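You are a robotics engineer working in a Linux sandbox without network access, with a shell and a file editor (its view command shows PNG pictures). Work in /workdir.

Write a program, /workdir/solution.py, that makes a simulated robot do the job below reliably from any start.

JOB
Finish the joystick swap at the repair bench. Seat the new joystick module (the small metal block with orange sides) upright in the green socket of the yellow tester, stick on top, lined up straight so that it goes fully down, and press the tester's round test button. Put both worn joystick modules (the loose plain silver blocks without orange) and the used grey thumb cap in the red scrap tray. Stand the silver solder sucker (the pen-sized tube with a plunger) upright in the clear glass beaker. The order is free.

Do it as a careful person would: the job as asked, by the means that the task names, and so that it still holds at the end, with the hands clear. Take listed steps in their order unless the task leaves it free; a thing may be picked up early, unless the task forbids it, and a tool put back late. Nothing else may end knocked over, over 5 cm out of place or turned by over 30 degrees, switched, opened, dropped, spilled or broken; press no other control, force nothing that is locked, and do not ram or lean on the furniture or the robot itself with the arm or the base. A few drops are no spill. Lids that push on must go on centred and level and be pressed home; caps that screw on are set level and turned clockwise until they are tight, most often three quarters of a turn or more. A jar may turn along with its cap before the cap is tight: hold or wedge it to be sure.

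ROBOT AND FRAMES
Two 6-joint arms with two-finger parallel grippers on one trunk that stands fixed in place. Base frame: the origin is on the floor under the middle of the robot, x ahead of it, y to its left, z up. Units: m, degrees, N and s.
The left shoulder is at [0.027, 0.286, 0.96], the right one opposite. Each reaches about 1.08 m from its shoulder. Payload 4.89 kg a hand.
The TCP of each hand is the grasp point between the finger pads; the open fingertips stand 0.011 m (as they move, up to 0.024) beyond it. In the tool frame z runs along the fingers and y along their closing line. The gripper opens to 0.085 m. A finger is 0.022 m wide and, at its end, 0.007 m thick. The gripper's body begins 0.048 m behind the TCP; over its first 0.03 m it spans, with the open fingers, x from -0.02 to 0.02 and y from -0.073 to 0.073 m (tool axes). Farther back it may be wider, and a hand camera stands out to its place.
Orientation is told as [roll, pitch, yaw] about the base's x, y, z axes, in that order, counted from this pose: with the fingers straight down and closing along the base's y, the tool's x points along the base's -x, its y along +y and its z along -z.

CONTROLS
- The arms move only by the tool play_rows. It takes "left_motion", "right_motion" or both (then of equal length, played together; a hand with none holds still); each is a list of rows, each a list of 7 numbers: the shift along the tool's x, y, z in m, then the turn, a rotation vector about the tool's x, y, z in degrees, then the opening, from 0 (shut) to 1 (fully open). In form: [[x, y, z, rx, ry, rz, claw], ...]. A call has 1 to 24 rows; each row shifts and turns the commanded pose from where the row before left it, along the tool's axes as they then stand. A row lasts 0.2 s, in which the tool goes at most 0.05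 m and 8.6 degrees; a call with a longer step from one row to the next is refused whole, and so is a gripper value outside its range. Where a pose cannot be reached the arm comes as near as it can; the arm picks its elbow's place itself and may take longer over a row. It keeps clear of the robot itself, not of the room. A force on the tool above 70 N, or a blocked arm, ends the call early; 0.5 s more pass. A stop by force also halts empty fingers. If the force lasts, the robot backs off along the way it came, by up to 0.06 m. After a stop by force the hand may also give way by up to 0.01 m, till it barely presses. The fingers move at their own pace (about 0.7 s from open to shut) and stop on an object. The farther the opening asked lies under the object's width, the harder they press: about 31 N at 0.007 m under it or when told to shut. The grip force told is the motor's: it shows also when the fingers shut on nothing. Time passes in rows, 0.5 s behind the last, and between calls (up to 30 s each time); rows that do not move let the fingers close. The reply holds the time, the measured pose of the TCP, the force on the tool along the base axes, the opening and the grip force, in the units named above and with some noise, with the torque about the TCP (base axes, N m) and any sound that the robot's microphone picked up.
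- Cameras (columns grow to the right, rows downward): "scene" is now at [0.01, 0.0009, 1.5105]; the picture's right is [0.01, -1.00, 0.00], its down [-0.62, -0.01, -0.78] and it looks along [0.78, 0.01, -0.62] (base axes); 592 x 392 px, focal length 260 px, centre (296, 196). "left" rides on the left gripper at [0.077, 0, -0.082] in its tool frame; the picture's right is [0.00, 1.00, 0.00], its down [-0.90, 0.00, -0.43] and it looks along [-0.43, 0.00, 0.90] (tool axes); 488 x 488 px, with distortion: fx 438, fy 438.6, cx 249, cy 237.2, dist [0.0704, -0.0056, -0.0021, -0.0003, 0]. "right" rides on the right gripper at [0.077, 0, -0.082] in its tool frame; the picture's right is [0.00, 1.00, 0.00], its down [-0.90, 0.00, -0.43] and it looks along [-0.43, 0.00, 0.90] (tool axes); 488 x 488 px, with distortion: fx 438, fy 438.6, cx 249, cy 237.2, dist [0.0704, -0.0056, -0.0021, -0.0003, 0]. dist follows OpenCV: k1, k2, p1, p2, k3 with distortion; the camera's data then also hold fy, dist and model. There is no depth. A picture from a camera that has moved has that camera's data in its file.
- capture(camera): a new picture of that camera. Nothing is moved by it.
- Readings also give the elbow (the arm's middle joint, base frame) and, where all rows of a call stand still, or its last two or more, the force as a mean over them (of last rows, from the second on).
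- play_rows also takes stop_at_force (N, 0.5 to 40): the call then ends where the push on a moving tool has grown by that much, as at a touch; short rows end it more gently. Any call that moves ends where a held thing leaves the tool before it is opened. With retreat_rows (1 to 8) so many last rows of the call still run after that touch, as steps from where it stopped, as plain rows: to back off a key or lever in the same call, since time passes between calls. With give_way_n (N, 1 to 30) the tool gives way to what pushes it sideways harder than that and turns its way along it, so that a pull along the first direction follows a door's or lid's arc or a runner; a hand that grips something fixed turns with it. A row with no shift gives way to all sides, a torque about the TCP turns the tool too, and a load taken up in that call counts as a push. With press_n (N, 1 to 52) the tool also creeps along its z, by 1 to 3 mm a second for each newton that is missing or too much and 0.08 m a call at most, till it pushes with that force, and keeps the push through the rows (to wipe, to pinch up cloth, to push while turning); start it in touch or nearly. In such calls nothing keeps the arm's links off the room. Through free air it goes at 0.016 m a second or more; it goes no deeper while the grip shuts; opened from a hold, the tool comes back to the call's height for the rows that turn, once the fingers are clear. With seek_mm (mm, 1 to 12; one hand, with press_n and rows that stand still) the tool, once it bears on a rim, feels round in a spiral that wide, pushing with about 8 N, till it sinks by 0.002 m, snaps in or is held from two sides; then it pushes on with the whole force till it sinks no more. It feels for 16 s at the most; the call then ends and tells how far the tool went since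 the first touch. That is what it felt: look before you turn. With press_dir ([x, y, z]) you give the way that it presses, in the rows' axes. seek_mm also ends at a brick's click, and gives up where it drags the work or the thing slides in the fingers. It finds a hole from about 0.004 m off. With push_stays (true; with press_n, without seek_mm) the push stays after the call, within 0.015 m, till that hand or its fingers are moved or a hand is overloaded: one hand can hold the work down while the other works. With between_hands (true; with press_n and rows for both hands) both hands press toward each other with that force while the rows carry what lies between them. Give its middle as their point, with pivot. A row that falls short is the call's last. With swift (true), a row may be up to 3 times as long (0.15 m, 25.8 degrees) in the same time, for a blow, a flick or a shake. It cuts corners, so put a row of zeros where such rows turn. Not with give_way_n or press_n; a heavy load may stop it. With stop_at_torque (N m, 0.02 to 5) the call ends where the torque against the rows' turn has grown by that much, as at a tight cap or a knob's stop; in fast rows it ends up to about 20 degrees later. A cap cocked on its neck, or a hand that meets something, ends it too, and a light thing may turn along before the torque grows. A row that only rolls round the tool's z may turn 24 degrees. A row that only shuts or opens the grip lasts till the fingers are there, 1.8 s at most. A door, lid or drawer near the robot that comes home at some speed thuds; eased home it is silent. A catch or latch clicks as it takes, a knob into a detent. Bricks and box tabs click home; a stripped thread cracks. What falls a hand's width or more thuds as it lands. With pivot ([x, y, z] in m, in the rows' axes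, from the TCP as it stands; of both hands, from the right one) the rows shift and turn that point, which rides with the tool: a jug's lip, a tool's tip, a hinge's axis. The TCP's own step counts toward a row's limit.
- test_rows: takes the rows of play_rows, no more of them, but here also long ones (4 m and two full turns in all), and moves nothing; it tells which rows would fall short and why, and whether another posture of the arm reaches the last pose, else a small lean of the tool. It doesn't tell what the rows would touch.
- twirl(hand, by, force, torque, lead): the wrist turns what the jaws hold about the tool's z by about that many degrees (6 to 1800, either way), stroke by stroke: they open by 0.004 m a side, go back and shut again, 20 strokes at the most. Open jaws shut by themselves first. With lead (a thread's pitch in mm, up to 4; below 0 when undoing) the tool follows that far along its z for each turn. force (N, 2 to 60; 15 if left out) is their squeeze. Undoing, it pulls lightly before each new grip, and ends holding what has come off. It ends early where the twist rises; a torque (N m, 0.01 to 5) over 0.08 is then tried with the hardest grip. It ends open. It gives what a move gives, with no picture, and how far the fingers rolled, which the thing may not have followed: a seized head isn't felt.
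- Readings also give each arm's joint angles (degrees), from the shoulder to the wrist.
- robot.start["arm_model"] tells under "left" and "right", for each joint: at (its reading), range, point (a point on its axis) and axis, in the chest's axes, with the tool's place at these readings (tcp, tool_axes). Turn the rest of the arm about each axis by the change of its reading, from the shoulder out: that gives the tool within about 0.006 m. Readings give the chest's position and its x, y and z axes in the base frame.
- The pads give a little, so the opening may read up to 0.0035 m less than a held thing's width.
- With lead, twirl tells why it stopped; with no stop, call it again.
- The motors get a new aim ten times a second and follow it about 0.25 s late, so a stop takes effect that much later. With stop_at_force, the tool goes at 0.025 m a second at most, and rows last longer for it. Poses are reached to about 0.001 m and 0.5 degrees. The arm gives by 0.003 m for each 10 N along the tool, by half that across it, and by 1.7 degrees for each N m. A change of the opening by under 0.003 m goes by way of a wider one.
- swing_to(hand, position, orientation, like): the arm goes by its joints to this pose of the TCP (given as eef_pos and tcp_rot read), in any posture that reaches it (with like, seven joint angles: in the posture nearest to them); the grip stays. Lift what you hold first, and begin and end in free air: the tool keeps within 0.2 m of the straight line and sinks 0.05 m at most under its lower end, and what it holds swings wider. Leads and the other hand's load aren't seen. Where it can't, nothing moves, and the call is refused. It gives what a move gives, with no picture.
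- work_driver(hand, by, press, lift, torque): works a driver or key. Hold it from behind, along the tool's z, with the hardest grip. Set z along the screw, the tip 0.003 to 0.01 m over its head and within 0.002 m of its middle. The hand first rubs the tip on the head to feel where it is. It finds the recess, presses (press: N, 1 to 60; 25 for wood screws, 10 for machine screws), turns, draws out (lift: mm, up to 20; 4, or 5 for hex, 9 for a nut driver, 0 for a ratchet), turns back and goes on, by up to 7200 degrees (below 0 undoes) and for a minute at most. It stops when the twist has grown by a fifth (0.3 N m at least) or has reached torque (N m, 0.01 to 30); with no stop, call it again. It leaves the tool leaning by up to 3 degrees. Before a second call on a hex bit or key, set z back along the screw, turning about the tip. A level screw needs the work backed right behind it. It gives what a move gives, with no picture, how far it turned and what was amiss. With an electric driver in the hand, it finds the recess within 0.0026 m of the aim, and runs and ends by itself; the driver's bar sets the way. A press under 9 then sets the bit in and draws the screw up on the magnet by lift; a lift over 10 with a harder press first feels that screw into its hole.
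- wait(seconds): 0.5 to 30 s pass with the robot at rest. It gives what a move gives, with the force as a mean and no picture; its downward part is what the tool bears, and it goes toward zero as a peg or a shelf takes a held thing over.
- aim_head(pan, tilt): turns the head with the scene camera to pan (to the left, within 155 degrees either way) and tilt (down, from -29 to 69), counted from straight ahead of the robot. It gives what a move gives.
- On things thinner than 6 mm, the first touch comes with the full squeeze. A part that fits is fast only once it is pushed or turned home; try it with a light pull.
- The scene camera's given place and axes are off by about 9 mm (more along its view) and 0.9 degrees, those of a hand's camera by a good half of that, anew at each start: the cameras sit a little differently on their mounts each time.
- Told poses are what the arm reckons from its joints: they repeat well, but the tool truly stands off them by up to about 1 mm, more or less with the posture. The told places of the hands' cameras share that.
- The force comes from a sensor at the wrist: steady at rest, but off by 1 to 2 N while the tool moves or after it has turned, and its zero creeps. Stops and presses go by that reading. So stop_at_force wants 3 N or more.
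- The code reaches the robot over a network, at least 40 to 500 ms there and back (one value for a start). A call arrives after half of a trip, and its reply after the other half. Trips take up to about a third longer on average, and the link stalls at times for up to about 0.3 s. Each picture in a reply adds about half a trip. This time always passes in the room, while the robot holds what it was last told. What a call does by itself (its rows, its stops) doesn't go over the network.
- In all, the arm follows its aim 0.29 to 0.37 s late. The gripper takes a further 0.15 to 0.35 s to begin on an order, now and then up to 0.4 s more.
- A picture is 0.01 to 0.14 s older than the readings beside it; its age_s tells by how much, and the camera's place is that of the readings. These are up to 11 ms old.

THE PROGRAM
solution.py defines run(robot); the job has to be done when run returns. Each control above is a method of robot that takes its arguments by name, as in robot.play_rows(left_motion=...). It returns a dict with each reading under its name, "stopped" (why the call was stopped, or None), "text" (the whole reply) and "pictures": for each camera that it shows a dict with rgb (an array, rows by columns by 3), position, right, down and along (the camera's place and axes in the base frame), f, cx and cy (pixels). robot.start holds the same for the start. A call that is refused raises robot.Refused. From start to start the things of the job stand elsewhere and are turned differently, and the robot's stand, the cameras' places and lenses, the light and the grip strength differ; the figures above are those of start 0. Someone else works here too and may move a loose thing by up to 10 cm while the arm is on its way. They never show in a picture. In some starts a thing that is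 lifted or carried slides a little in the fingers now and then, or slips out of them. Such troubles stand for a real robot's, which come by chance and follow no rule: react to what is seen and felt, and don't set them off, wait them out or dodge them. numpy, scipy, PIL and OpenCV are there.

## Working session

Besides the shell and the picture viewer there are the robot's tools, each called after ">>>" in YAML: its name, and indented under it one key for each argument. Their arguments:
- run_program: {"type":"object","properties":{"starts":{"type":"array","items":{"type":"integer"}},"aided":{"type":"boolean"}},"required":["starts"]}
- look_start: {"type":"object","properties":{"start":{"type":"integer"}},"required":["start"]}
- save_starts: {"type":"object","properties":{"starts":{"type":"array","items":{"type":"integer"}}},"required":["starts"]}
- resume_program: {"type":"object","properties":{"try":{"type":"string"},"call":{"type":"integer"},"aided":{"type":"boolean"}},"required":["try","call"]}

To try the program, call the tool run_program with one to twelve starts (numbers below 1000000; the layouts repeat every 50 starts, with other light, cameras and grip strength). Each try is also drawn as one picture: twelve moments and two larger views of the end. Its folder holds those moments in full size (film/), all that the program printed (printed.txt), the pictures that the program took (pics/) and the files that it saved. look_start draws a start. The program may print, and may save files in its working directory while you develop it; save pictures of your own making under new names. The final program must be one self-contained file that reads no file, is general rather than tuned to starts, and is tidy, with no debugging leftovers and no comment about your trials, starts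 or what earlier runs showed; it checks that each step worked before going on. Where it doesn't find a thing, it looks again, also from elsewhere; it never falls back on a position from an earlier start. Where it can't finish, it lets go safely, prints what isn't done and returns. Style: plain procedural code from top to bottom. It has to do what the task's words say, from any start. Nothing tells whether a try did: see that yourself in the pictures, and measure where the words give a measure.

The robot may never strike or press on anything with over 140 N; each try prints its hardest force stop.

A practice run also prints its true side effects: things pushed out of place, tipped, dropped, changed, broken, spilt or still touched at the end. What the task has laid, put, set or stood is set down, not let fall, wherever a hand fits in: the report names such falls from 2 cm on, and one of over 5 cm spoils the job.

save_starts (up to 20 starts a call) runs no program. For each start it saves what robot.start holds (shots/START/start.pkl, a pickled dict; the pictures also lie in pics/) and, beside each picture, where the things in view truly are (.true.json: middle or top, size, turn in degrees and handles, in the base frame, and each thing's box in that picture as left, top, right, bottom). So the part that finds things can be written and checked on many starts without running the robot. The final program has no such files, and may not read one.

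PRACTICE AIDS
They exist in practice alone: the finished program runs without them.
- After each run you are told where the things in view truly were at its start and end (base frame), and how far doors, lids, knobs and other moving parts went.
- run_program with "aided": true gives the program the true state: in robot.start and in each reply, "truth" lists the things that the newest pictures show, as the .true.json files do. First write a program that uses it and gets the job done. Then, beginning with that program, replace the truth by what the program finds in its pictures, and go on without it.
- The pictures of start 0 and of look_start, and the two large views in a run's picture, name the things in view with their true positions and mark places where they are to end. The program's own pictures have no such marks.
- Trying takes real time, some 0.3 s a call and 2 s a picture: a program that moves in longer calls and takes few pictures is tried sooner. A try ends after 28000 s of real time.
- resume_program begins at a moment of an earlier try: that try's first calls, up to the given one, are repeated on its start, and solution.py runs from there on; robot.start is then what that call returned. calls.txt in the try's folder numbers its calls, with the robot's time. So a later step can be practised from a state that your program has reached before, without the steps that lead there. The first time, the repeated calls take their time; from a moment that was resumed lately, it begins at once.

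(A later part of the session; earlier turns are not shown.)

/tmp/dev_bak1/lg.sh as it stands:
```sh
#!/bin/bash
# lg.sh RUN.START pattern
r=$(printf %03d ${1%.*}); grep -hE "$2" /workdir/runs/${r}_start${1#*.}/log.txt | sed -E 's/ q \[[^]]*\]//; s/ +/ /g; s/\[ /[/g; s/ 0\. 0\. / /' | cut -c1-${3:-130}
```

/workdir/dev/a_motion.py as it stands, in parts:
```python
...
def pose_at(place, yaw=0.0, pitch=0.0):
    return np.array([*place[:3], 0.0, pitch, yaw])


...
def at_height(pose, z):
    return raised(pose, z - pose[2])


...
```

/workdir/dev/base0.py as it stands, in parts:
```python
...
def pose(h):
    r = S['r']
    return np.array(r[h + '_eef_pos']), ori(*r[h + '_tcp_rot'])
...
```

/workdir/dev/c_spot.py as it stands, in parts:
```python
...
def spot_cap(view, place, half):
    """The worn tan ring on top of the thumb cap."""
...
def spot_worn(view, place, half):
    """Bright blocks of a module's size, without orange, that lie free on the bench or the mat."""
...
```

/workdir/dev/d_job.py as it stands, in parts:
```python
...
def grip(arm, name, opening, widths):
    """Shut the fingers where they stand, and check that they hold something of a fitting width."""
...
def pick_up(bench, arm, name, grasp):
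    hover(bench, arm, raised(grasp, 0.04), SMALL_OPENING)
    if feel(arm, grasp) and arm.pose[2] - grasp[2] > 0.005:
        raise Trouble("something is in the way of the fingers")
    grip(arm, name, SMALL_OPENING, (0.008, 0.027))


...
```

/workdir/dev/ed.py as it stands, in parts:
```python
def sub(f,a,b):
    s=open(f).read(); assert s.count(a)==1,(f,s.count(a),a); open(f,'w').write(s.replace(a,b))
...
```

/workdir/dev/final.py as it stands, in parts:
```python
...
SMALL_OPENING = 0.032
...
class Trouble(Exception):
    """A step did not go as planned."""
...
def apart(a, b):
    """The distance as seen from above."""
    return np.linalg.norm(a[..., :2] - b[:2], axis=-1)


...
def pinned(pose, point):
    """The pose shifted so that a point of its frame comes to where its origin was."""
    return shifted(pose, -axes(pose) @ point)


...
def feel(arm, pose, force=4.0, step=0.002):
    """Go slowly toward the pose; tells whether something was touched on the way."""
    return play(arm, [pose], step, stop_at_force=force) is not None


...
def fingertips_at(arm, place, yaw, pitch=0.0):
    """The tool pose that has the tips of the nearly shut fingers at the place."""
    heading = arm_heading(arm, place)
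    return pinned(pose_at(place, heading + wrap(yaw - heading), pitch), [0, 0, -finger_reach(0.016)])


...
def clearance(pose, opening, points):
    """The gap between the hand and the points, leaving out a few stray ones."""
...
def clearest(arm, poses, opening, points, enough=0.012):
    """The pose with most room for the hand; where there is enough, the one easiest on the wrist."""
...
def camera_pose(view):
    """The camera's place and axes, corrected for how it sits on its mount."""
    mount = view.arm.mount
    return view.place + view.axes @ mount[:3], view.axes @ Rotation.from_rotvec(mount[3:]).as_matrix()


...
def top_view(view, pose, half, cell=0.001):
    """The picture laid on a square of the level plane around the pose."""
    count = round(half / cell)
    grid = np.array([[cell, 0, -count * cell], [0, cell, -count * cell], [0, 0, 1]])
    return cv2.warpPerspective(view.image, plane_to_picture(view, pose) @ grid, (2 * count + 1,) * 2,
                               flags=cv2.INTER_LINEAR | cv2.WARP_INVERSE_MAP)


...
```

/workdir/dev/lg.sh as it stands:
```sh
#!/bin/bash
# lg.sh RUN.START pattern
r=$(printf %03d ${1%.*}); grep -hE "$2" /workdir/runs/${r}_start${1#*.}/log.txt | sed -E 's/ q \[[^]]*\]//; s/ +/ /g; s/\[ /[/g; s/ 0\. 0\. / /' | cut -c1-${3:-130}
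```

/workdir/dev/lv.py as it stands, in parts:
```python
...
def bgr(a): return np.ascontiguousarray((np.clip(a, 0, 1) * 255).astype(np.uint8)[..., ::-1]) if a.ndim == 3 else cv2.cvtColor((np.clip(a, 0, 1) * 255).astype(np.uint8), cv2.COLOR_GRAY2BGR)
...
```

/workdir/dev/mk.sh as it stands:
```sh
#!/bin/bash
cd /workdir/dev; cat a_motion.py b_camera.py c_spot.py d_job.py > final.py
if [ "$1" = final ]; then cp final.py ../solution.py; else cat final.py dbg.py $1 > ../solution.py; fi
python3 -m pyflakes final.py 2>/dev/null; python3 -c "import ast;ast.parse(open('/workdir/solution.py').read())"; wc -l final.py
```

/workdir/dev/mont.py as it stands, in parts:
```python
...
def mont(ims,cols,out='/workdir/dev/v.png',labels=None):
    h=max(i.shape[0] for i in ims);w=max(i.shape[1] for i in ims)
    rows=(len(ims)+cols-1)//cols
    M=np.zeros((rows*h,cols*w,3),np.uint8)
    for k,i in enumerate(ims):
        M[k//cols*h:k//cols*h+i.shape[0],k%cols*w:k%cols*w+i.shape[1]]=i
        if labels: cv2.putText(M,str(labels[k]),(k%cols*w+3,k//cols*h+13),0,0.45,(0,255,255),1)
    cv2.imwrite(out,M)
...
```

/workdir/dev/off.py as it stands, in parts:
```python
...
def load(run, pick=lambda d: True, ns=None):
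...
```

```bash
cd /workdir/dev; cat d_job.py
```

```text
SPOTTERS = {"tester": spot_tester, "tray": spot_tray, "beaker": spot_beaker, "new module": spot_module,
            "worn module": spot_worn, "thumb cap": spot_cap, "solder sucker": spot_sucker}


# ---------------------------------------------------------------- looking round

def rise(bench, arm):
    """Lift the hand above the things on the bench."""
    if arm.aim[2] < bench.height + 0.15:
        move(arm, aloft(arm, arm.aim, bench.height + 0.16))


def park(bench, arm):
    rest = pose_at(arm.base + [0.29, 0.1 * np.sign(arm.base[1]), 0.24])
    if apart(arm.aim, rest) > 0.02:
        rise(bench, arm)
        move(arm, rest)


def take_arm(bench, *places):
    """The arm that is better placed for all the places, with the other one out of its way."""
    nearer, other = sorted(bench.arms, key=lambda arm: max(apart(place, arm.base) for place in places))
    park(bench, other)
    return nearer


def look_from(bench, arm, pose):
    rise(bench, arm)
    arm.opening = FULL_OPENING
    move(arm, pose)
    return capture(arm)


def overhead(bench, arm, place):
    """The pose for looking straight down; far away the hand turns round, which saves reach."""
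    turn = np.interp(apart(place, arm.base), [0.55, 0.85], [0, 150]) * np.sign(arm.base[1])
    return viewpoint(at_height(place, bench.height), 0.32, arm_heading(arm, place) - turn, CAMERA_TILT)


def look_down(bench, place):
    arm = take_arm(bench, place)
    return look_from(bench, arm, overhead(bench, arm, place))


def look_around(bench, view, place):
    """The relief around a place, from the overhead view just taken and three more beside it."""
    middle = view.arm.aim
    others = [look_from(bench, view.arm, shifted(middle, axes(pose_at(place, middle[5])) @ step))
              for step in circle([0, 0, 0], -0.04, 3)[:, 0]]
    return relief([view, *others], pose_at(at_height(place, bench.height)))


def survey(bench):
    """Take pictures of the bench within reach, from other places each time."""
    ahead, aside, yaw = [(0, 0, 0), (-0.05, 0.09, 25), (0.03, -0.09, -25)][bench.surveys % 3]
    bench.surveys += 1
    bench.views = []
    for x, y in [(0.42, 0.22), (0.64, 0.22), (0.82, 0.12), (0.42, 0.0), (0.42, -0.18),
                 (0.64, 0.0), (0.64, -0.18), (0.82, -0.15)]:
        place = pose_at([x + ahead, y + aside, bench.height])
        pose = viewpoint(place, 0.38, yaw, 20 if x < 0.7 else 0)
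        bench.views.append((look_from(bench, take_arm(bench, place), pose), place))


def finds_in(bench, name, view, place):
    """What may be the thing, best first: within reach, and not part of the tester or in the tray."""
    taken = {"tester": TESTER_SIZE, "tray": TRAY_SIZE}
    taken.pop("tester" if name == "new module" else name, None)
    finds = [find for find in SPOTTERS[name](view, pose_at(at_height(place, bench.height)), 0.23)
             if find.score > 0.75 and min(apart(find.pose, arm.base) for arm in bench.arms) < 0.93
             and sum(apart(find.pose, decoy) < 0.01 for decoy in bench.decoys) < 2
             and not any(lies_over(find.pose, bench.poses[other], taken[other]) for other in taken.keys() & bench.poses)]
    return sorted(finds, key=lambda find: -find.score)


def leads_to(bench, name):
    """Places to look for a thing: where it was last, then what the pictures and new surveys suggest."""
    if name in bench.poses:
        yield bench.poses[name]
    for search in range(4):
        if search or not bench.views:
            survey(bench)
        finds = [find for view, place in bench.views for find in finds_in(bench, name, view, place)]
        for _ in range(4):
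            if finds:
                best = max(finds, key=lambda find: find.score)
                finds = [find for find in finds if apart(find.pose, best.pose) > 0.04]
                yield best.pose


def locate(bench, name):
    """Find a thing and measure it from right above; returns its pose and that view."""
    for place in leads_to(bench, name):
        for _ in range(3):
            view = look_down(bench, place)
            finds = finds_in(bench, name, view, place)
            if not finds:
                break
            if finds[0].score >= 1 and apart(finds[0].pose, place) < 0.015:
                bench.poses[name] = finds[0].pose
                return finds[0].pose, view
            place = finds[0].pose
    raise Trouble(f"the {name} is nowhere to be seen")


def calibrate(bench, arm):
    """Work out how a hand camera sits on its mount, and the bench's height, from views of the tester."""
    tester = bench.poses["tester"]
    seen = []
    for turn, pitch, distance in [(0, 20, 0.29), (-75, -5, 0.25), (0, -15, 0.27), (75, -5, 0.25), (140, 15, 0.26)]:
        view = look_from(bench, arm, viewpoint(tester, distance, arm_heading(arm, tester) + turn, pitch))
        rough = search_outline(view, 1, TESTER_OUTLINE, tester, 0.036)
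        _, share, found = fit_tester(view, rough)
        if share > 0.6:
            seen.append((view, found))
    if len(seen) < 4:
        raise Trouble("the tester's panel cannot be made out")
    units = np.diag([0.001, 0.001, 0.001, 1.0, 1.0, 1.0])[[0, 1, 2, 5]]

    def misses(guess):
        arm.mount = guess[:6] / 1000
        strokes = placed(tester + guess[6:] @ units, TESTER_OUTLINE)
        return np.concatenate([edge_misses(view, strokes, found) for view, found in seen])

    fit = least_squares(misses, np.zeros(10), loss="soft_l1", f_scale=0.5)
    if np.mean(np.abs(misses(fit.x)) < 1.0) < 0.6:
        arm.mount = np.zeros(6)
        raise Trouble("the views of the tester do not agree")
    bench.poses["tester"] = tester + fit.x[6:] @ units
    bench.height = bench.poses["tester"][2] - PANEL_HEIGHT


def look_into_tray(bench):
    """A map of the tray's floor, in mm, that is true where something lies."""
    tray, view = locate(bench, "tray")
    top = top_view(view, at_height(tray, bench.height + 0.012), 0.047)
    return ndimage.binary_opening(~red(top), disc(2))[4:-4]


def measure_tester(bench):
    tester, view = locate(bench, "tester")
    bench.poses["tester"] = fit_outline(view, 1, TESTER_OUTLINE, tester, (12, 6, 3), free=(0, 1, 5))[0]
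    return bench.poses["tester"]


def get_bearings(bench):
    locate(bench, "tester")
    for arm, other in (bench.arms[::-1], bench.arms):
        park(bench, other)
        calibrate(bench, arm)
    locate(bench, "beaker")
    bench.tray_contents = look_into_tray(bench)


# ---------------------------------------------------------------- handling

def obstacles(bench, clutter=()):
    """Points on the upper edges of the tester, the tray, the beaker and any given clutter."""
    return np.concatenate([
        placed(bench.poses["tester"], rectangle([0, 0, 0], *TESTER_SIZE, 60, 1.0)[:, 0]),
        placed(bench.poses["tester"], circle(raised(SOCKET, 0.015), 0.016, 40)[:, 0]),
        placed(bench.poses["tray"], rectangle([0, 0, 0], *TRAY_SIZE, 50, 1.0)[:, 0]),
        placed(bench.poses["beaker"], circle([0, 0, 0.003], 0.041, 120)[:, 0]),
        np.reshape(clutter, (-1, 3))[::3]])


def examine(bench, name):
    """Locate a small thing; returns its pose, the place to hold it at, and the obstacles around it."""
    thing, view = locate(bench, name)
    points = look_around(bench, view, thing)
    floor = bench.height + PANEL_HEIGHT * lies_over(thing, bench.poses["tester"], TESTER_SIZE)
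    heights = points[apart(points, thing) < 0.011, 2] - floor
    if len(heights) < 40 or not 0.006 < np.median(heights) < 0.032:
        bench.decoys.append(bench.poses.pop(name))
        raise Trouble(f"what looked like the {name} has another shape")
    hold = at_height(thing[:3], floor + max(np.percentile(heights, 70) - 0.01, 0.003))
    return thing, hold, obstacles(bench, points[(apart(points, thing) > 0.018) & (points[:, 2] > floor + 0.003)])


def hover(bench, arm, pose, opening):
    """Bring the empty hand over the things on the bench and down to the pose."""
    rise(bench, arm)
    arm.opening = opening
    move(arm, aloft(arm, pose, bench.height + 0.16), pose)
    if np.linalg.norm((arm.pose - pose)[:3]) > 0.003:
        raise Trouble("the place is out of reach")


def grip(arm, name, opening, widths):
    """Shut the fingers where they stand, and check that they hold something of a fitting width."""
    set_grip(arm, 0.0)
    if not widths[0] < arm.width < widths[1]:
        set_grip(arm, opening)
        raise Trouble(f"the fingers did not get hold of the {name}")
    arm.load = SimpleNamespace(name=name, origin=arm.aim, opening=opening)


def pick_up(bench, arm, name, grasp):
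    hover(bench, arm, raised(grasp, 0.04), SMALL_OPENING)
    if feel(arm, grasp) and arm.pose[2] - grasp[2] > 0.005:
        raise Trouble("something is in the way of the fingers")
    grip(arm, name, SMALL_OPENING, (0.008, 0.027))


def carry(bench, arm, goal, points):
    """Take a small held thing to the goal, no higher than what lies along the way demands."""
    points = points[points[:, 2] > bench.height + 0.03]
    way = np.linspace(arm.aim, goal, 30)
    lowest = max(arm.load.origin[2] + 0.045, goal[2])
    for z in np.arange(lowest, lowest + 0.1, 0.01):
        if all(clearance(at_height(pose, z - 0.012), arm.width, points) > 0.012 for pose in way[3:-3]):
            break
    move(arm, aloft(arm, arm.aim, z), aloft(arm, goal, z), goal, step=0.025)


def release(arm, retreat=0.05):
    """Open the fingers and draw them back along their length."""
    opening, arm.load = arm.load.opening, None
    set_grip(arm, opening)
    move(arm, shifted(arm.aim, axes(arm.aim)[:, 2] * retreat), step=0.015)


def set_down(arm, drop):
    """Lower what is held till it touches, and let go."""
    if not feel(arm, raised(drop, -0.015), force=3.0) or arm.pose[2] - drop[2] > 0.025:
        raise Trouble(f"the {arm.load.name} did not touch down where it should")
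    release(arm)


def recover(bench):
    """Put back what a hand still holds, note where something was lost, and lift the hands clear."""
    for arm in sorted(bench.arms, key=lambda arm: arm.load is not None):
        if arm.load and arm.width < 0.002:
            bench.poses[arm.load.name], arm.load = arm.pose, None
        if arm.load:
            origin = arm.load.origin
            z = bench.height + 0.16 + 0.12 * abs(np.sin(np.radians(arm.aim[4])))
            move(arm, aloft(arm, arm.aim, z), aloft(arm, origin, z), raised(origin, 0.04), step=0.025)
            feel(arm, raised(origin, -0.002), force=3.0)
            release(arm)
        park(bench, arm)


# ---------------------------------------------------------------- the steps of the job

def free_module(bench, arm, module, hold, points):
    """Move the new module to where there is room; one that has fallen over is turned toward its base."""
    grasp, pitch = fingertips_at(arm, raised(hold, 0.001), module[5], -25), 45
    if not module[4] or clearance(grasp, SMALL_OPENING, points) < 0:
        grasps = [fingertips_at(arm, hold, module[5] + turn) for turn in range(0, 360, 90)]
        grasp, pitch = clearest(arm, grasps, SMALL_OPENING, points), 0
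    home, neighbours = bench.module_home
    places = at_height(home[:3], bench.height + 0.007) + [[0, 0, 0], *circle([0, 0, 0], 0.025, 6)[:, 0]]
    drops = [fingertips_at(arm, place, bearing(place - arm.base) + turn, pitch)
             for place in places for turn in range(-90, 91, 30)]
    drop = clearest(arm, drops, SMALL_OPENING, neighbours, enough=0.04)
    pick_up(bench, arm, "new module", grasp)
    carry(bench, arm, raised(drop, 0.045), points)
    set_down(arm, drop)


def pick_up_module(bench):
    """Grip the new module by its upper half; returns the arm, the module's pose and the obstacles."""
    opening, upper_half = 0.026, [0.0, MODULE_FOOT[1], -0.0055]
    for _ in range(5):
        found, hold, points = examine(bench, "new module")
        bench.module_home = bench.module_home or (found, points)
        arm = take_arm(bench, found, bench.poses["tester"])
        module = pose_at(at_height(found, bench.height + PLATE_HEIGHT), found[5])
        grasps = [fingertips_at(arm, placed(module, upper_half), module[5] + turn) for turn in (0, 180)]
        grasp = clearest(arm, grasps, opening, points)
        if not found[4] and hold[2] < module[2] and clearance(grasp, opening, points) > 0:
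            break
        free_module(bench, arm, found, hold, points)
    else:
        raise Trouble("the new module cannot be made to stand free")
    turn = grasp[5] - module[5]
    hover(bench, arm, raised(grasp, 0.035), opening)
    module, share = fit_plate(capture(arm), module)
    if share < 0.5:
        raise Trouble("the new module is not standing where it was seen")
    grasp = fingertips_at(arm, placed(module, upper_half), module[5] + turn)
    move(arm, raised(grasp, 0.025))
    if feel(arm, grasp):
        raise Trouble("something is in the way of the fingers")
    grip(arm, "new module", opening, (0.012, 0.018))
    return arm, module, points


def seat_module(bench):
    tester = measure_tester(bench)
    arm, module, points = pick_up_module(bench)
    plate, turn = relative(arm.pose, module), arm.pose[5] - module[5]
    seated = fingertips_at(arm, tester, tester[5] + turn)
    seated[:3] = placed(tester, SOCKET - MODULE_FOOT) - axes(seated) @ plate
    carry(bench, arm, raised(seated, 0.025), points)
    feel(arm, raised(seated, 0.01))
    for tries in range(4):
        # Module and socket are measured in one picture, so the camera's errors cancel.
        view = capture(arm)
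        seen, tester_share, _ = fit_tester(view, tester)
        module = raised(pose_at(placed(arm.pose, plate), arm.pose[5] - turn), seen[2] - tester[2])
        module, module_share = fit_plate(view, module, free=(0, 1))
        if tester_share < 0.25 or module_share < 0.4:
            raise Trouble("the held module and the socket cannot be made out")
        miss = placed(seen, SOCKET) - placed(module, MODULE_FOOT)
        move(arm, shifted(arm.aim, at_height(miss, 0)))
        feel(arm, at_height(arm.aim, seated[2] - 0.004), step=0.001)
        if tries and arm.pose[2] - seated[2] > 0.002:
            play(arm, [arm.aim] * 2, 1.0, press_n=8, seek_mm=4)
        if arm.pose[2] - seated[2] < (0.0045 if tries else 0.002):
            release(arm)
            return
        move(arm, at_height(arm.aim, seated[2] + 0.01))
    raise Trouble("the module does not go into the socket")


def check_socket(bench):
    """Seen at a slant, the module's top plate shows at its place only if it is fully down."""
    tester = measure_tester(bench)
    arm = take_arm(bench, tester)
    view = look_from(bench, arm, viewpoint(placed(tester, SOCKET), 0.2, arm_heading(arm, tester), -5))
    home = pinned(fit_tester(view, tester)[0], MODULE_FOOT - SOCKET)
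    module, share = fit_plate(view, home)
    if share < 0.4 or apart(module, home) > 0.002:
        raise Trouble("the module does not sit right in the socket")


def press_button(bench):
    tester = measure_tester(bench)
    arm = take_arm(bench, tester)
    presses = [fingertips_at(arm, placed(tester, BUTTON), yaw) for yaw in range(0, 360, 30)]
    press = clearest(arm, presses, 0.0, obstacles(bench))
    hover(bench, arm, raised(press, 0.012), 0.0)
    feel(arm, raised(press, -0.007), force=8.0, step=0.001)
    clicked = "click" in arm.text
    move(arm, raised(press, 0.05))
    if not clicked:
        raise Trouble("the test button did not click")


def scrap(bench, name):
    tray = bench.poses["tray"]
    thing, hold, points = examine(bench, name)
    arm = take_arm(bench, thing, tray)
    grasps = [fingertips_at(arm, hold, thing[5] + turn) for turn in range(0, 360, 15 if name == "thumb cap" else 90)]
    pick_up(bench, arm, name, clearest(arm, grasps, SMALL_OPENING, points))

    slot = min((-27, 27, 0), key=lambda x: bench.tray_contents[18:-18, 47 + x - 12:47 + x + 13].sum() // 30)
    floor = at_height(placed(tray, [slot / 1000, 0, 0]), hold[2])
    drops = [fingertips_at(arm, floor, tray[5] + turn) for turn in (0, 180)]
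    drop = clearest(arm, drops, SMALL_OPENING, obstacles(bench))
    carry(bench, arm, raised(drop, 0.045), points)
    view = capture(arm)
    rim = sample(view.image, project(view, placed(tray, rectangle([0, 0, -0.002], 0.101, 0.093, 30))))
    if red(rim).sum() < 0.5 * rim[..., 3].sum():
        raise Trouble("the tray is not under the hand")
    set_down(arm, drop)


def check_tray(bench):
    before, bench.tray_contents = bench.tray_contents, look_into_tray(bench)
    if bench.tray_contents.sum() < before.sum() + 100:
        raise Trouble("nothing new lies in the tray")


def pick_up_sucker(bench):
    """Grip the sucker by its collar and lift it; returns the arm and the collar's place in the hand."""
    sucker, _ = locate(bench, "solder sucker")
    arm = take_arm(bench, sucker, bench.poses["beaker"])
    opening = 0.029
    collar = placed(sucker, SUCKER_COLLAR)
    grasp = fingertips_at(arm, at_height(collar, bench.height + 0.002), sucker[5])
    hover(bench, arm, raised(grasp, 0.04), opening)
    feel(arm, grasp)
    if arm.pose[2] - grasp[2] > 0.009:
        raise Trouble("something is in the way of the fingers")
    move(arm, raised(arm.aim, 0.0015))
    grip(arm, "solder sucker", opening, (0.016, 0.024))
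    collar = relative(arm.pose, collar)
    move(arm, raised(arm.aim, 0.05), step=0.01)
    move(arm, aloft(arm, arm.aim, bench.height + 0.2), step=0.025)
    return arm, collar


def stand_sucker(bench):
    beaker, _ = locate(bench, "beaker")
    bottom = at_height(beaker, bench.height + 0.004)
    arm, collar = pick_up_sucker(bench)
    side = np.sign(arm.base[1])
    for turn in (60, 80, 40, 100, 20, 120, 0):
        yaw = bearing(beaker[:3] - arm.base) + side * turn
        stand = pinned(pose_at(bottom, yaw, 80), collar + SUCKER_TIP - SUCKER_COLLAR)
        if reachable(arm, raised(stand, 0.12), stand, pinned(stand, [0, 0, -0.1])):
            break
    else:
        raise Trouble("the beaker is out of reach")

    # The other hand watches how the sucker hangs, and whether the beaker is still under it.
    watcher = next(other for other in bench.arms if other is not arm)
    empty = look_from(bench, watcher, viewpoint(raised(beaker, 0.03), 0.36, yaw + side * 90, -20))
    move(arm, raised(stand, 0.12), step=0.025)
    for _ in range(3):
        view = capture(watcher)
        hanging, share = match_barrel(empty, view, [pinned(pose_at(placed(arm.pose, collar), yaw, pitch), SUCKER_COLLAR)
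                                                    for pitch in np.arange(60, 160, 0.5)])
        if share < 0.35 or not rim_shows(view, beaker):
            raise Trouble("the sucker is not seen over the beaker")
        miss = raised(bottom, 0.12)[:3] - placed(hanging, SUCKER_TIP)
        if np.linalg.norm(miss) < 0.008:
            break
        upright = pinned(pose_at(raised(bottom, 0.12), yaw, min(hanging[4], 85)), SUCKER_TIP)
        pitch = arm.aim[4] + upright[4] - hanging[4]
        move(arm, pinned(pose_at(placed(upright, SUCKER_COLLAR), yaw, pitch), collar), step=0.015)
    stand = raised(arm.aim, -0.12)
    feel(arm, raised(stand, -0.02), force=3.0, step=0.003)
    if arm.pose[2] - stand[2] > 0.03:
        raise Trouble("the sucker does not go into the beaker")
    arm.load.opening = 0.06
    set_grip(arm, 0.026)
    release(arm, retreat=0.1)
    move(arm, raised(arm.aim, 0.13))
    leaning = [pinned(pose_at(placed(pose_at(bottom, yaw), [0.029, 0, 0]), yaw, pitch), SUCKER_TIP)
               for yaw in range(0, 360, 3) for pitch in range(58, 76, 2)]
    if match_barrel(empty, capture(watcher), leaning)[1] < 0.35:
        raise Trouble("the sucker is not seen standing in the beaker")


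def attempt(bench, step, *details):
    """Take a step, and get back to a safe state if it goes wrong; tells whether it went well."""
    for action, arguments in [(step, details)] + 3 * [(recover, ())]:
        try:
            action(bench, *arguments)
            return action is step
        except (Trouble, bench.robot.Refused) as trouble:
            print("Trouble:", trouble)
    return False


def achieve(bench, step, *details, check=None):
    """Repeat a step a few times, till it has gone well or its check is passed."""
    for _ in range(5):
        went_well = attempt(bench, step, *details)
        if attempt(bench, check) if check else went_well:
            return True
    return False


def run(robot):
    bench = SimpleNamespace(robot=robot, arms=[make_arm(robot, "right"), make_arm(robot, "left")],
                            height=USUAL_BENCH_HEIGHT, poses={}, views=[], surveys=0, decoys=[],
                            tray_contents=None, module_home=None)
    if not achieve(bench, get_bearings):
        print("Not done: the whole job, since the tester, the tray and the beaker could not all be made out.")
        return
    undone = []
    if not achieve(bench, seat_module, check=check_socket):
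        undone.append("seating and testing the new module")
    elif not achieve(bench, press_button):
        undone.append("pressing the test button")
    for name in ("thumb cap", "worn module", "worn module"):
        bench.poses.pop(name, None)
        if not achieve(bench, scrap, name, check=check_tray):
            undone.append(f"putting a {name} in the scrap tray")
    if not achieve(bench, stand_sucker):
        undone.append("standing the solder sucker in the beaker")
    attempt(bench, recover)
    print("Not done: " + "; ".join(undone) + "." if undone else "The job is done.")
```

```bash
cd /workdir/dev; cat dbg.py; cat x3.py; cat off.py; cat ed.py
```

```text
import pickle as _pk, sys as _sys, time as _time
_NAMES = ['new joystick module', 'used thumb cap', 'solder sucker', 'water beaker', 'scrap tray', 'stick drift tester', 'worn joystick module']
class Spy:
    def __init__(s, robot):
        s._r = robot; s.start = robot.start; s.Refused = robot.Refused; s.n = 0; s.last = robot.start; s.truth = robot.start.get('truth'); s.log = open('log.txt', 'w'); s.known = {}
    def __getattr__(s, name):
        def call(**kw):
            r = getattr(s._r, name)(**kw); s.n += 1
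            s.truth = r.get('truth'); s.reply = r
            if 'clock' in r:
                s.last = r
                h = 'left' if 'left_motion' in kw else 'right'
                extra = [l for l in r['text'].split('\n') if l.startswith('heard')]
                print(s.n, name, r['clock'], h, len(kw.get(h + '_motion', [])), kw.get('stop_at_force', ''), r[h + '_eef_pos'], r[h + '_tcp_rot'], 'F', r[h + '_ft_force'], 'w', r[h + '_gripper_width'], extra or '', 'q', r[h + '_joint angles'], r['stopped'] or '', file=s.log, flush=True)
            elif name == 'test_rows':
                print(s.n, name, r['text'], file=s.log, flush=True)
            return r
        return call
_capture = capture
def capture(arm):
    v = _capture(arm); s = arm.robot; p = s.reply['pictures'][arm.side]
    d = dict(picture=p, rgb=p['rgb'], arm=dict(side=arm.side, mount=arm.mount.copy()), truth=s.truth, width=arm.width, tool=arm.pose)
    f = _sys._getframe(1); st = []
    while f and f.f_code.co_name not in ('run', 'attempt'):
        if f.f_code.co_name != 'traced': st.append(f.f_code.co_name)
        if 'name' in f.f_locals and f.f_code.co_name != 'traced': d['label'] = f.f_locals['name']
        f = f.f_back
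    d['stack'] = st
    _pk.dump(d, open('v%03d.pkl' % s.n, 'wb')); print(s.n, 'capture', arm.side, st, file=s.log, flush=True)
    for t in s.truth or []:
        if t['name'] in _NAMES and 'centre' in t:
            k = t['name'] + (str(t['size'][0]) if 'worn' in t['name'] else ''); c = np.array(t['centre'])
            if k not in s.known or np.linalg.norm(s.known[k] - c) > 0.003: print('TRUTH', k, c, t['yaw'], t['tilt'], *(('inhand', relative(arm.pose, c)) if arm.load else ()), file=s.log); s.known[k] = c
    return v
def _brief(x):
    if isinstance(x, (tuple, list)): return '(' + ' '.join(_brief(y) for y in x[:3]) + ')'
    if isinstance(x, np.ndarray): return str(x.round(4)) if x.size <= 6 else '.'
    if isinstance(x, SimpleNamespace): return _brief((x.pose, x.score)) if hasattr(x, 'score') else '.'
    return '%.4g' % x if isinstance(x, (float, np.floating)) else getattr(x, '__name__', str(x))
def _trace(fname, log):
    g = globals()[fname]
    def traced(*a, **k):
        r = g(*a, **k)
        more = _brief(float(clearance(r, a[2], a[3]))) if fname == 'clearest' else (a[1].mount * 1000, a[0].poses['tester']) if fname == 'calibrate' else int(r.sum()) if fname == 'look_into_tray' else ''
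        print('>', fname, *[_brief(x) for x in a if isinstance(x, str) or callable(x)], '->', _brief(r), more, file=log, flush=True); return r
    traced.__name__ = fname
    globals()[fname] = traced
_run = run
def run(robot):
    np.set_printoptions(precision=4, suppress=True, linewidth=200)
    spy = Spy(robot); out = _sys.stdout; t0 = _time.time()
    for f in ['finds_in', 'locate', 'calibrate', 'clearest', 'fit_plate', 'fit_tester', 'attempt', 'look_into_tray', 'match_barrel'] + _MORE:
        if f in globals(): _trace(f, spy.log)
    class Tee:
        def write(s, t): spy.log.write(t); out.write(t)
        def flush(s): spy.log.flush()
    _sys.stdout = Tee()
    try: _run(spy)
    finally: _sys.stdout = out; print('real', _time.time() - t0, _time.process_time(), file=spy.log, flush=True)
_MORE = []
# harness: loses held things at random moments of the carry
_carry = carry
_left = {'new module': 3, 'thumb cap': 1, 'worn module': 2}
_rng = None
def carry(bench, arm, goal, points):
    global _rng
    if _rng is None: _rng = np.random.default_rng(int(arm.pose[0] * 1e4) + _SEED)
    n = arm.load.name
    if _left[n] and _sys._getframe(1).f_code.co_name != 'free_module' and (n != 'worn module' or _left[n] == 2 or arm.pose[0] < 0.74):
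        _left[n] -= 1
        h = _rng.uniform(0.02, 0.035)
        move(arm, raised(arm.aim, h))
        if n == 'thumb cap':
            p = raised(arm.aim, 0.07); move(arm, p); p[5] = bearing(p[:3] - arm.base) + 60 * np.sign(arm.base[1]); p[4] = 65; move(arm, p); feel(arm, raised(p, -0.07), step=0.004)
        load, arm.load = arm.load, None
        set_grip(arm, 0.03); set_grip(arm, 0); arm.load = load
        raise Trouble('HARNESS drop ' + n)
    _carry(bench, arm, goal, points)
def stand_sucker(bench): pass
_scrap = scrap
def scrap(bench, name):
    if name == 'thumb cap' and not _left[name]:
        v = look_down(bench, bench.poses[name]); p = pose_at(bench.robot.known['used thumb cap'])
        look_around(bench, look_down(bench, p), p); bench.tray_contents = bench.tray_contents * 0 - 1; return
    _scrap(bench, name)
_SEED = 0
_MORE += ['free_module']
import glob, pickle, os, sys, time
import numpy as np, cv2
from mont import mont
from lv import bgr, rd
np.set_printoptions(precision=4, suppress=True, linewidth=200)
for f in ['a_motion.py', 'b_camera.py', 'c_spot.py']:
    if os.path.exists('/workdir/dev/' + f): exec(open('/workdir/dev/' + f).read())
_M = {}
def mounts(run):
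    if run not in _M:
        m = {}
        for f in sorted(glob.glob(rd(run) + '/v*.pkl'))[::-1]:
            d = pickle.load(open(f, 'rb')); m.setdefault(d['arm']['side'], d['arm']['mount'])
            if len(m) == 2: break
        _M[run] = m
    return _M[run]
def load(run, pick=lambda d: True, ns=None):
    for f in sorted(glob.glob(rd(run) + '/v*.pkl')):
        n = int(os.path.basename(f)[1:-4])
        if ns is not None and n not in ns: continue
        d = pickle.load(open(f, 'rb')); d['label'] = d.get('label') or ''
        if not pick(d): continue
        arm = SimpleNamespace(side=d['arm']['side'], mount=mounts(run)[d['arm']['side']], width=d['width'], pose=d['tool'], base=np.array([0.06, 0.42 if d['arm']['side'] == 'left' else -0.42, 0.96]))
        pic = d.get('picture') or dict(rgb=d['rgb'], f=d['focal'][0], fy=d['focal'][1], cx=d['centre'][0], cy=d['centre'][1], dist=d['dist'], position=d['place'], right=d['axes'][:, 0], down=d['axes'][:, 1], along=d['axes'][:, 2])
        v = make_view(arm, pic); v.truth = d['truth']; v.stack = d['stack']; v.label = d['label']; v.tag = f'{run}/{n}'; v.n = n
        yield v
def one(run, n): return next(load(run, ns=[n]))
NAMES = dict(tester='stick drift tester', tray='scrap tray', beaker='water beaker', cap='used thumb cap', module='new joystick module', worn='worn joystick module', sucker='solder sucker')
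def truth(v, k):
    out = []
    for t in v.truth or []:
        if t['name'] == NAMES[k] and 'centre' in t:
            p = pose_at(t['centre'], t['yaw'])
            if k == 'beaker': p[:3] = placed(p, [0.002, 0, 0])
            if k == 'module': p[:3] = placed(p, [-0.0012, -0.0012, 0.003])
            if k == 'sucker': p[5] = wrap(p[5] + 90)
            out.append(p)
    return out
R12 = ['12.%d' % s for s in (0, 4, 6, 7, 8, 9, 10, 11)]
def sub(f,a,b):
    s=open(f).read(); assert s.count(a)==1,(f,s.count(a),a); open(f,'w').write(s.replace(a,b))
def func(f,name,new):
    import re
    s=open(f).read(); m=re.search(r'^def %s\(.*?(?=^\S|\Z)'%name,s,re.S|re.M); assert m,name
    open(f,'w').write(s[:m.start()]+(new.strip('\n')+'\n\n\n' if new else '')+s[m.end():])
```

```bash
cd /workdir/dev; ./lg.sh 19.23 'free_module|TRUTH new|clearest|Trouble' 150 | head -50; echo; ./lg.sh 19.26 'TRUTH worn|clearest|Trouble' 150 | tail -40
```

```text
TRUTH new joystick module [0.521 0.287 0.861] -90.0 0
> clearest -> [0.5211 0.2886 0.882 90. ] 0.03323
Trouble: HARNESS drop new module
TRUTH new joystick module [0.514 0.291 0.861] -94.0 0
Trouble: the module does not sit right in the socket
> clearest -> [0.5137 0.2928 0.882 84. ] 0.03786
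Trouble: HARNESS drop new module
TRUTH new joystick module [0.491 0.292 0.858] -105.0 90
Trouble: the module does not sit right in the socket
> clearest -> [0.494 0.2938 0.882 -10. ] 0.01556
> clearest -> [0.544 0.3226 0.8734 0. 45. 46.9235] 0.05027
> free_module -> None 
TRUTH new joystick module [0.535 0.313 0.861] -44.0 0
> clearest -> [0.5345 0.3146 0.882 -45. ] 0.02363
Trouble: HARNESS drop new module
TRUTH new joystick module [0.495 0.251 0.858] 39.0 90
Trouble: the module does not sit right in the socket
> clearest -> [0.4953 0.2495 0.882 -50. ] -0.00604
> clearest -> [0.4944 0.2487 0.8785 -50. ] -0.008016
> clearest -> [0.5324 0.3102 0.8805 46.9235] 0.04848
Trouble: something is in the way of the fingers
Trouble: the module does not sit right in the socket
> clearest -> [0.4952 0.2491 0.882 -50. ] -0.005944
> clearest -> [0.4943 0.2483 0.8815 -50. ] -0.007919
> clearest -> [0.5324 0.3102 0.8805 46.9235] 0.04848
Trouble: something is in the way of the fingers
Trouble: the module does not sit right in the socket
> clearest -> [0.394 0.26 0.877 -0. ] 0.01628
> clearest -> [0.4345 -0.0383 0.877 -94.2891] 0.005416
Trouble: HARNESS drop thumb cap
Trouble: nothing new lies in the tray
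> clearest -> [0.812 -0.0995 0.8875 63.5696] 7.928e-05
> clearest -> [0.4348 -0.0377 0.8875 85.9144] 0.014
Trouble: HARNESS drop worn module
Trouble: nothing new lies in the tray
> clearest -> [0.6175 -0.0315 0.8765 0.2675] 0.04834
> clearest -> [0.4343 -0.0382 0.8765 85.9144] 0.004916
Trouble: HARNESS drop worn module
Trouble: nothing new lies in the tray
> clearest -> [0.6182 -0.0283 0.8765 0.2332] 0.04873
> clearest -> [0.4353 -0.0377 0.8765 85.7636] 0.004916
Trouble: the worn module is nowhere to be seen
Trouble: nothing new lies in the tray
Trouble: the worn module is nowhere to be seen
Trouble: nothing new lies in the tray
Trouble: the worn module is nowhere to be seen
Trouble: nothing new lies in the tray
Trouble: the worn module is nowhere to be seen
Trouble: nothing new lies in the tray
Trouble: the worn module is nowhere to be seen

Trouble: HARNESS drop new module
Trouble: the module does not sit right in the socket
> clearest -> [0.5567 0.0742 0.8824 -96. ] 0.01017
> clearest -> [0.4489 0.0487 0.9052 -0. ] 0.01179
> clearest -> [0.382 -0.121 0.8834 30. ] 0.03143
> clearest -> [0.5541 -0.2301 0.8834 -7.4314] 0.01142
Trouble: HARNESS drop thumb cap
Trouble: nothing new lies in the tray
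> clearest -> [0.8113 -0.2009 0.8864 64.3865] 0.001416
> clearest -> [0.5545 -0.2302 0.8864 -7.6668] 0.014
Trouble: HARNESS drop worn module
Trouble: nothing new lies in the tray
TRUTH worn joystick module0.021 [0.784 -0.183 0.866] -123.0 0
> clearest -> [0.7822 -0.1839 0.8834 56.4147] -0.007108
Trouble: something is in the way of the fingers
Trouble: nothing new lies in the tray
> clearest -> [0.7827 -0.1839 0.8834 57.3696] -0.007084
Trouble: something is in the way of the fingers
Trouble: nothing new lies in the tray
> clearest -> [0.7826 -0.1836 0.8834 56.3788] -0.007084
Trouble: something is in the way of the fingers
Trouble: nothing new lies in the tray
> clearest -> [0.7821 -0.1841 0.8834 56.7923] -0.007084
Trouble: something is in the way of the fingers
Trouble: nothing new lies in the tray
> clearest -> [0.7824 -0.1838 0.8819 56.8244] -0.007084
Trouble: something is in the way of the fingers
Trouble: nothing new lies in the tray
> clearest -> [0.782 -0.1838 0.8849 56.0702] -0.007084
Trouble: something is in the way of the fingers
Trouble: nothing new lies in the tray
> clearest -> [0.7826 -0.1841 0.8834 56.1016] -0.007177
Trouble: something is in the way of the fingers
Trouble: nothing new lies in the tray
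> clearest -> [0.7823 -0.1838 0.8849 57.2604] -0.007033
Trouble: something is in the way of the fingers
Trouble: nothing new lies in the tray
> clearest -> [0.7827 -0.184 0.8834 55.6621] -0.007084
Trouble: something is in the way of the fingers
Trouble: nothing new lies in the tray
```

```bash
cd /workdir/dev; cat mont.py; cat lv.py | head -20; cat > q1.py <<'E'
from off import *
ims=[]
for run,lab,k in [('19.23','new module',-4),('19.26','worn module',-4),('19.23','worn module',None)]:
    vs=list(load(run,lambda d:d['label']==lab and ('look_around' in d['stack'] or 'look_down' in d['stack'])))
    print(run,lab,[v.n for v in vs][-12:])
    if k is None:
        v=min(vs[-40:],key=lambda v:np.linalg.norm(camera_pose(v)[0][:2]-[0.81,-0.104])); p=pose_at([0.81,-0.104,0.864])
    else:
        v=vs[k]; p=pose_at([0.495,0.251,0.86]) if 'new' in lab else pose_at([0.784,-0.183,0.866])
    t=top_view(v,p,0.07,0.0003)
    ims.append((t[::-1,:,2::-1]*255).astype(np.uint8))
cv2.imwrite('v.png',np.hstack(ims))
E
python3 q1.py
```

```text
import sys,cv2,numpy as np,pickle
def load(f):
    if f.endswith('.pkl'):
        p=pickle.load(open(f,'rb'))['pictures']; return np.ascontiguousarray(list(p.values())[0]['rgb'][...,::-1])
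    return cv2.imread(f)
def mont(ims,cols,out='/workdir/dev/v.png',labels=None):
    h=max(i.shape[0] for i in ims);w=max(i.shape[1] for i in ims)
    rows=(len(ims)+cols-1)//cols
    M=np.zeros((rows*h,cols*w,3),np.uint8)
    for k,i in enumerate(ims):
        M[k//cols*h:k//cols*h+i.shape[0],k%cols*w:k%cols*w+i.shape[1]]=i
        if labels: cv2.putText(M,str(labels[k]),(k%cols*w+3,k//cols*h+13),0,0.45,(0,255,255),1)
    cv2.imwrite(out,M)
if __name__=='__main__':
    cols=int(sys.argv[1]);sc=float(sys.argv[2]);fs=sys.argv[3:]
    mont([cv2.resize(load(f),None,fx=sc,fy=sc,interpolation=cv2.INTER_CUBIC if sc>1 else cv2.INTER_AREA) for f in fs],cols,labels=[f.split('/')[-1] if 'runs' not in f else f.split('/')[1]+'/'+f.split('/')[-1] for f in fs])
import pickle, glob, sys, cv2, numpy as np
from types import SimpleNamespace
from mont import mont
def lv(f):
    d = pickle.load(open(f, 'rb')); v = SimpleNamespace(**d); v.arm = SimpleNamespace(**d['arm']); v.u8 = d['rgb']; v.rgb = d['rgb'].astype(np.float32) / 255; v.file = f; v.tag = f.split('/')[-2] + '/' + f.split('/')[-1][:-4]; return v
def rd(run):
    a = str(run).split('.'); return f'/workdir/runs/{int(a[0]):03d}_start' + (a[1] if len(a) > 1 else '*')
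def files(run): return sorted(glob.glob(rd(run) + '/v*.pkl'))
def views(run): return [lv(f) for f in files(run)]
def view(run, n): return lv(glob.glob(rd(run) + f'/v{int(n):03d}.pkl')[0])
def bgr(a): return np.ascontiguousarray((np.clip(a, 0, 1) * 255).astype(np.uint8)[..., ::-1]) if a.ndim == 3 else cv2.cvtColor((np.clip(a, 0, 1) * 255).astype(np.uint8), cv2.COLOR_GRAY2BGR)
def tr(v, name): return [t for t in v.truth if t['name'] == name and 'centre' in t]
if __name__ == '__main__':
    run, cols, sc = sys.argv[1], int(sys.argv[2]), float(sys.argv[3])
    V = [view(run, n) for n in sys.argv[4:]] or views(run)
    mont([cv2.resize(bgr(v.rgb), None, fx=sc, fy=sc, interpolation=cv2.INTER_CUBIC if sc > 1 else cv2.INTER_AREA) for v in V], cols, labels=[v.tag[-4:] + ' ' + '<'.join(v.stack[:3]) for v in V])
19.23 new module [137, 158, 160, 162, 164, 166, 181, 183, 185, 187, 189, 191]
19.26 worn module [400, 402, 404, 406, 416, 418, 420, 422, 432, 434, 436, 438]
19.23 worn module [595, 598, 600, 602, 621, 627, 629, 671, 674, 676, 678, 698]
```

View /workdir/dev/v.png

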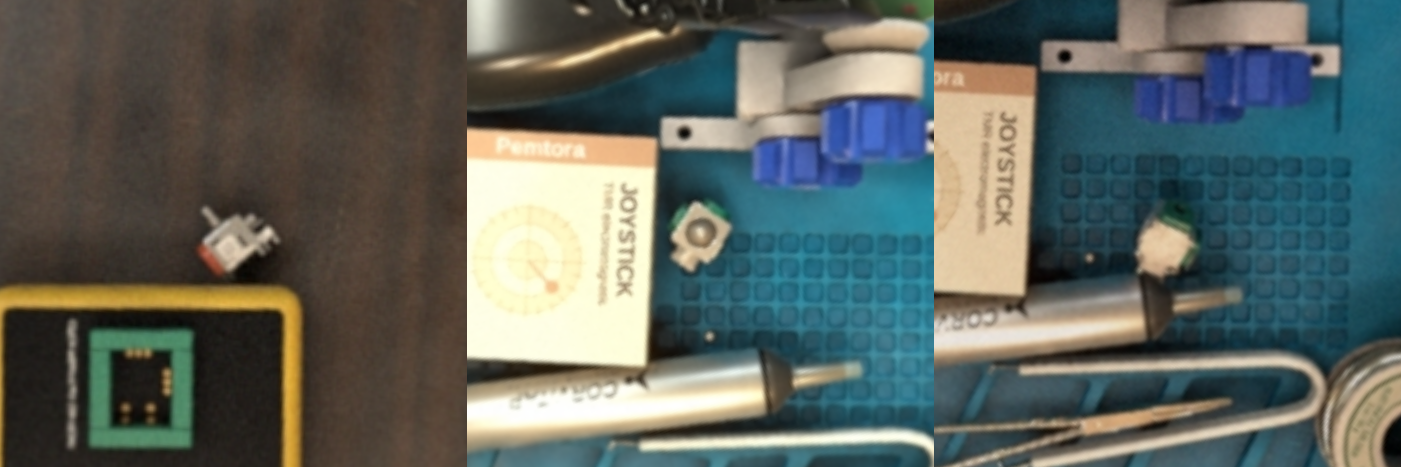

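```bash
cd /workdir/dev; cat > q2.py <<'E'
from off import *
ims=[];labs=[]
for run in ['19.23','19.26','19.32','19.34','19.36','18.18']:
    vs=list(load(run,lambda d:d['label']=='thumb cap' and ('look_around' in d['stack'] or 'look_down' in d['stack'])))
    v=vs[-4]
    t=[t for t in v.truth if t['name']=='used thumb cap']
    if not t: print(run,'none'); continue
    p=pose_at(t[0]['centre']); pl=at_height(p,0.85)
    print(run,v.n,t[0]['centre'],t[0]['tilt'],[(f.pose[:2],round(f.score,2)) for f in spot_worn(v,pl,0.1)],[(f.pose[:2],round(f.score,2)) for f in spot_cap(v,pl,0.03)])
    ims.append(bgr(top_view(v,p,0.03,0.0002)[::-1,:,:3])); labs.append(run)
mont(ims,3,labels=labs)
E
python3 q2.py
```

```text
19.23 230 [0.31, 0.232, 0.86] 101 [] [(array([0.309, 0.236]), 0.33)]
19.26 269 [0.339, -0.079, 0.859] 0 [] [(array([ 0.339, -0.08 ]), 1.31)]
19.32 492 [0.546, -0.029, 0.86] 101 [] [(array([ 0.543, -0.027]), 0.41)]
19.34 231 [0.477, 0.198, 0.859] 0 [] [(array([0.478, 0.198]), 1.32)]
19.36 402 [0.352, 0.103, 0.859] 180 [(array([0.3525, 0.1025]), np.float32(1.06))] [(array([0.331, 0.118]), 0.07)]Traceback (most recent call last):
  File "/workdir/dev/q2.py", line 5, in <module>
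    v=vs[-4]
      ~~^^^^
IndexError: list index out of range
```

View /workdir/dev/v.png

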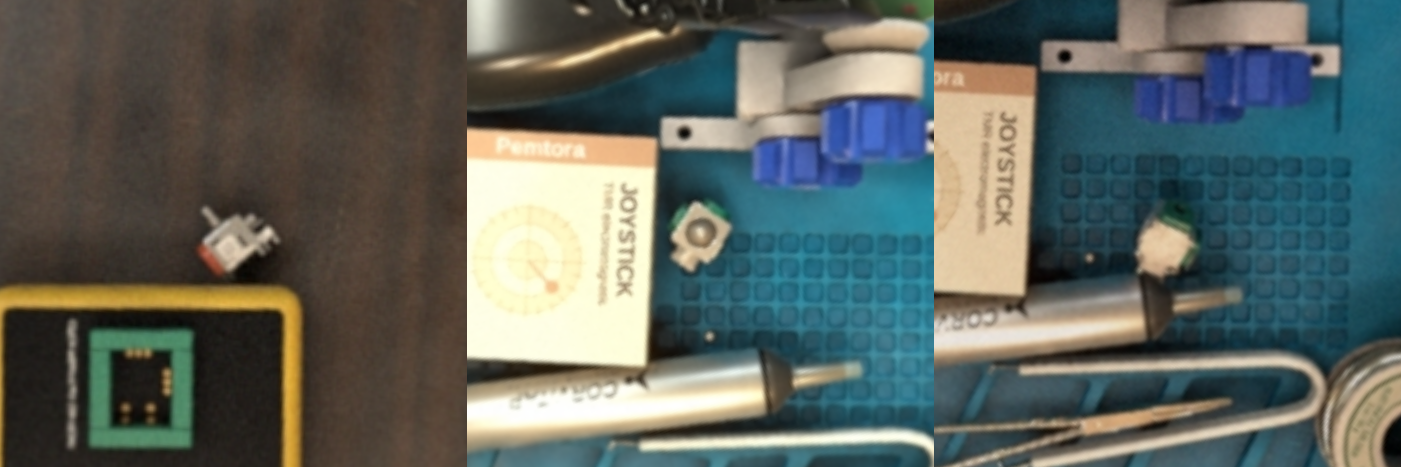

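```bash
cd /workdir/dev; sed -i "s/,'18.18'//" q2.py; python3 q2.py >/dev/null; grep -l "TRUTH used thumb cap.* \(9[0-9]\|1[0-9][0-9]\)$" ../runs/01[5-9]*/log.txt
```

```text
../runs/018_start18/log.txt
../runs/019_start23/log.txt
../runs/019_start32/log.txt
../runs/019_start36/log.txt
```

View /workdir/dev/v.png

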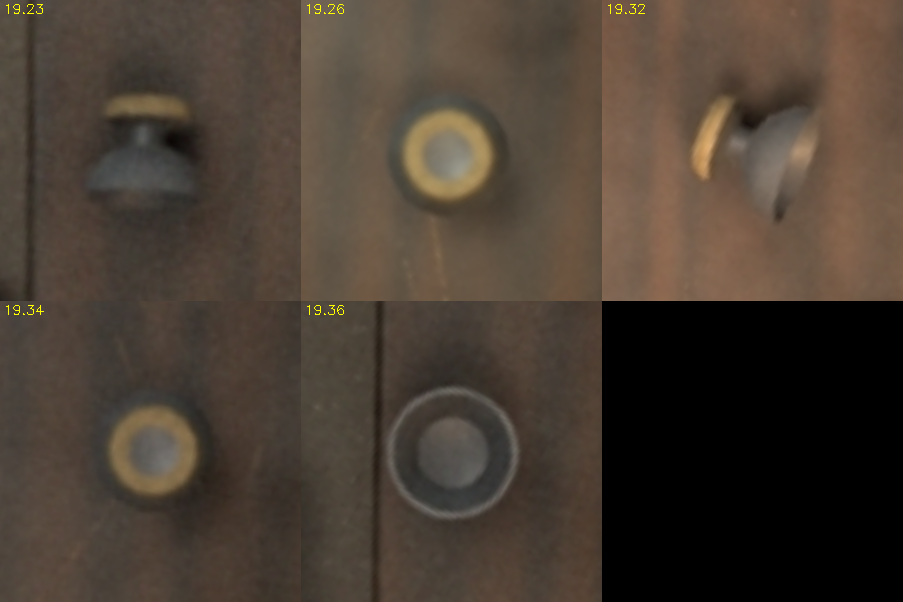

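```bash
cd /workdir/runs; for d in 01[3-9]_*; do grep -h "^> clearest" $d/log.txt | sed -E 's/[][]/ /g' | awk -v d=$d '$4>0.74{printf "%s:%.1f ", substr(d,2,2)"."substr(d,10), $NF*1000; exit}'; done; echo
```

```text
13.12:0.8 13.35:-0.5 13.5:1.4 13.7:0.3 14.13:1.3 14.14:-0.4 14.16:1.4 14.17:0.5 14.18:0.6 14.20:2.6 14.21:-0.1 16.15:2.6 16.16:3.4 16.22:-0.1 16.24:-0.3 16.25:0.3 16.26:1.1 16.27:1.4 16.28:0.6 16.29:1.4 16.30:-0.0 16.31:0.7 19.23:0.1 19.26:1.4 19.32:1.4 19.33:0.4 19.34:0.0 19.36:1.7 grep: 015_start14/log.txt: No such file or directory
grep: 017_start26/log.txt: No such file or directory
```

```bash
cd /workdir/dev; cat > e5.py <<'E'
from ed import *
f='d_job.py'
sub(f,'''def hover(bench, arm, pose, opening):''','''def choose_grasp(arm, hold, yaws, points):
    """The clearest grasp at one of the yaws; where none has room, a skewed or off-centre one."""
    grasp = clearest(arm, [fingertips_at(arm, hold, yaw) for yaw in yaws], SMALL_OPENING, points)
    if clearance(grasp, SMALL_OPENING, points) > -0.002:
        return grasp
    grasps = [pinned(fingertips_at(arm, hold, yaw), [x, 0, 0]) for yaw in range(0, 360, 10) for x in (0, -0.005, 0.005)]
    return clearest(arm, grasps, SMALL_OPENING, points)


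def hover(bench, arm, pose, opening):''')
sub(f,'''    if feel(arm, grasp) and arm.pose[2] - grasp[2] > 0.005:
        raise Trouble("something is in the way of the fingers")
    grip(arm, name''','''    if feel(arm, grasp) and arm.pose[2] - grasp[2] > 0.005:
        bench.dead_ends.append(bench.poses.pop(name))
        raise Trouble("something is in the way of the fingers")
    grip(arm, name''')
sub(f,'''        grasps = [fingertips_at(arm, hold, module[5] + turn) for turn in range(0, 360, 90)]
        grasp, pitch = clearest(arm, grasps, SMALL_OPENING, points), 0
''','''        grasp, pitch = choose_grasp(arm, hold, module[5] + np.arange(0, 360, 90), points), 0
''')
sub(f,'''    grasps = [fingertips_at(arm, hold, thing[5] + turn) for turn in range(0, 360, 15 if name == "thumb cap" else 90)]
    pick_up(bench, arm, name, clearest(arm, grasps, SMALL_OPENING, points))
''','''    yaws = thing[5] + np.arange(0, 360, 15 if name == "thumb cap" else 90)
    pick_up(bench, arm, name, choose_grasp(arm, hold, yaws, points))
''')
sub(f,'''except (Trouble, bench.robot.Refused) as trouble:''','''except Exception as trouble:''')
sub(f,'apart(find.pose, decoy) < 0.01 for decoy in bench.decoys','apart(find.pose, tried) < 0.01 for tried in bench.dead_ends')
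sub(f,'bench.decoys.append','bench.dead_ends.append')
sub(f,'decoys=[]','dead_ends=[]')
E
python3 e5.py; ./mk.sh; awk 'length>120{print FILENAME": "FNR": "length}' final.py
```

```text
1094 final.py
final.py: 689: 121
```

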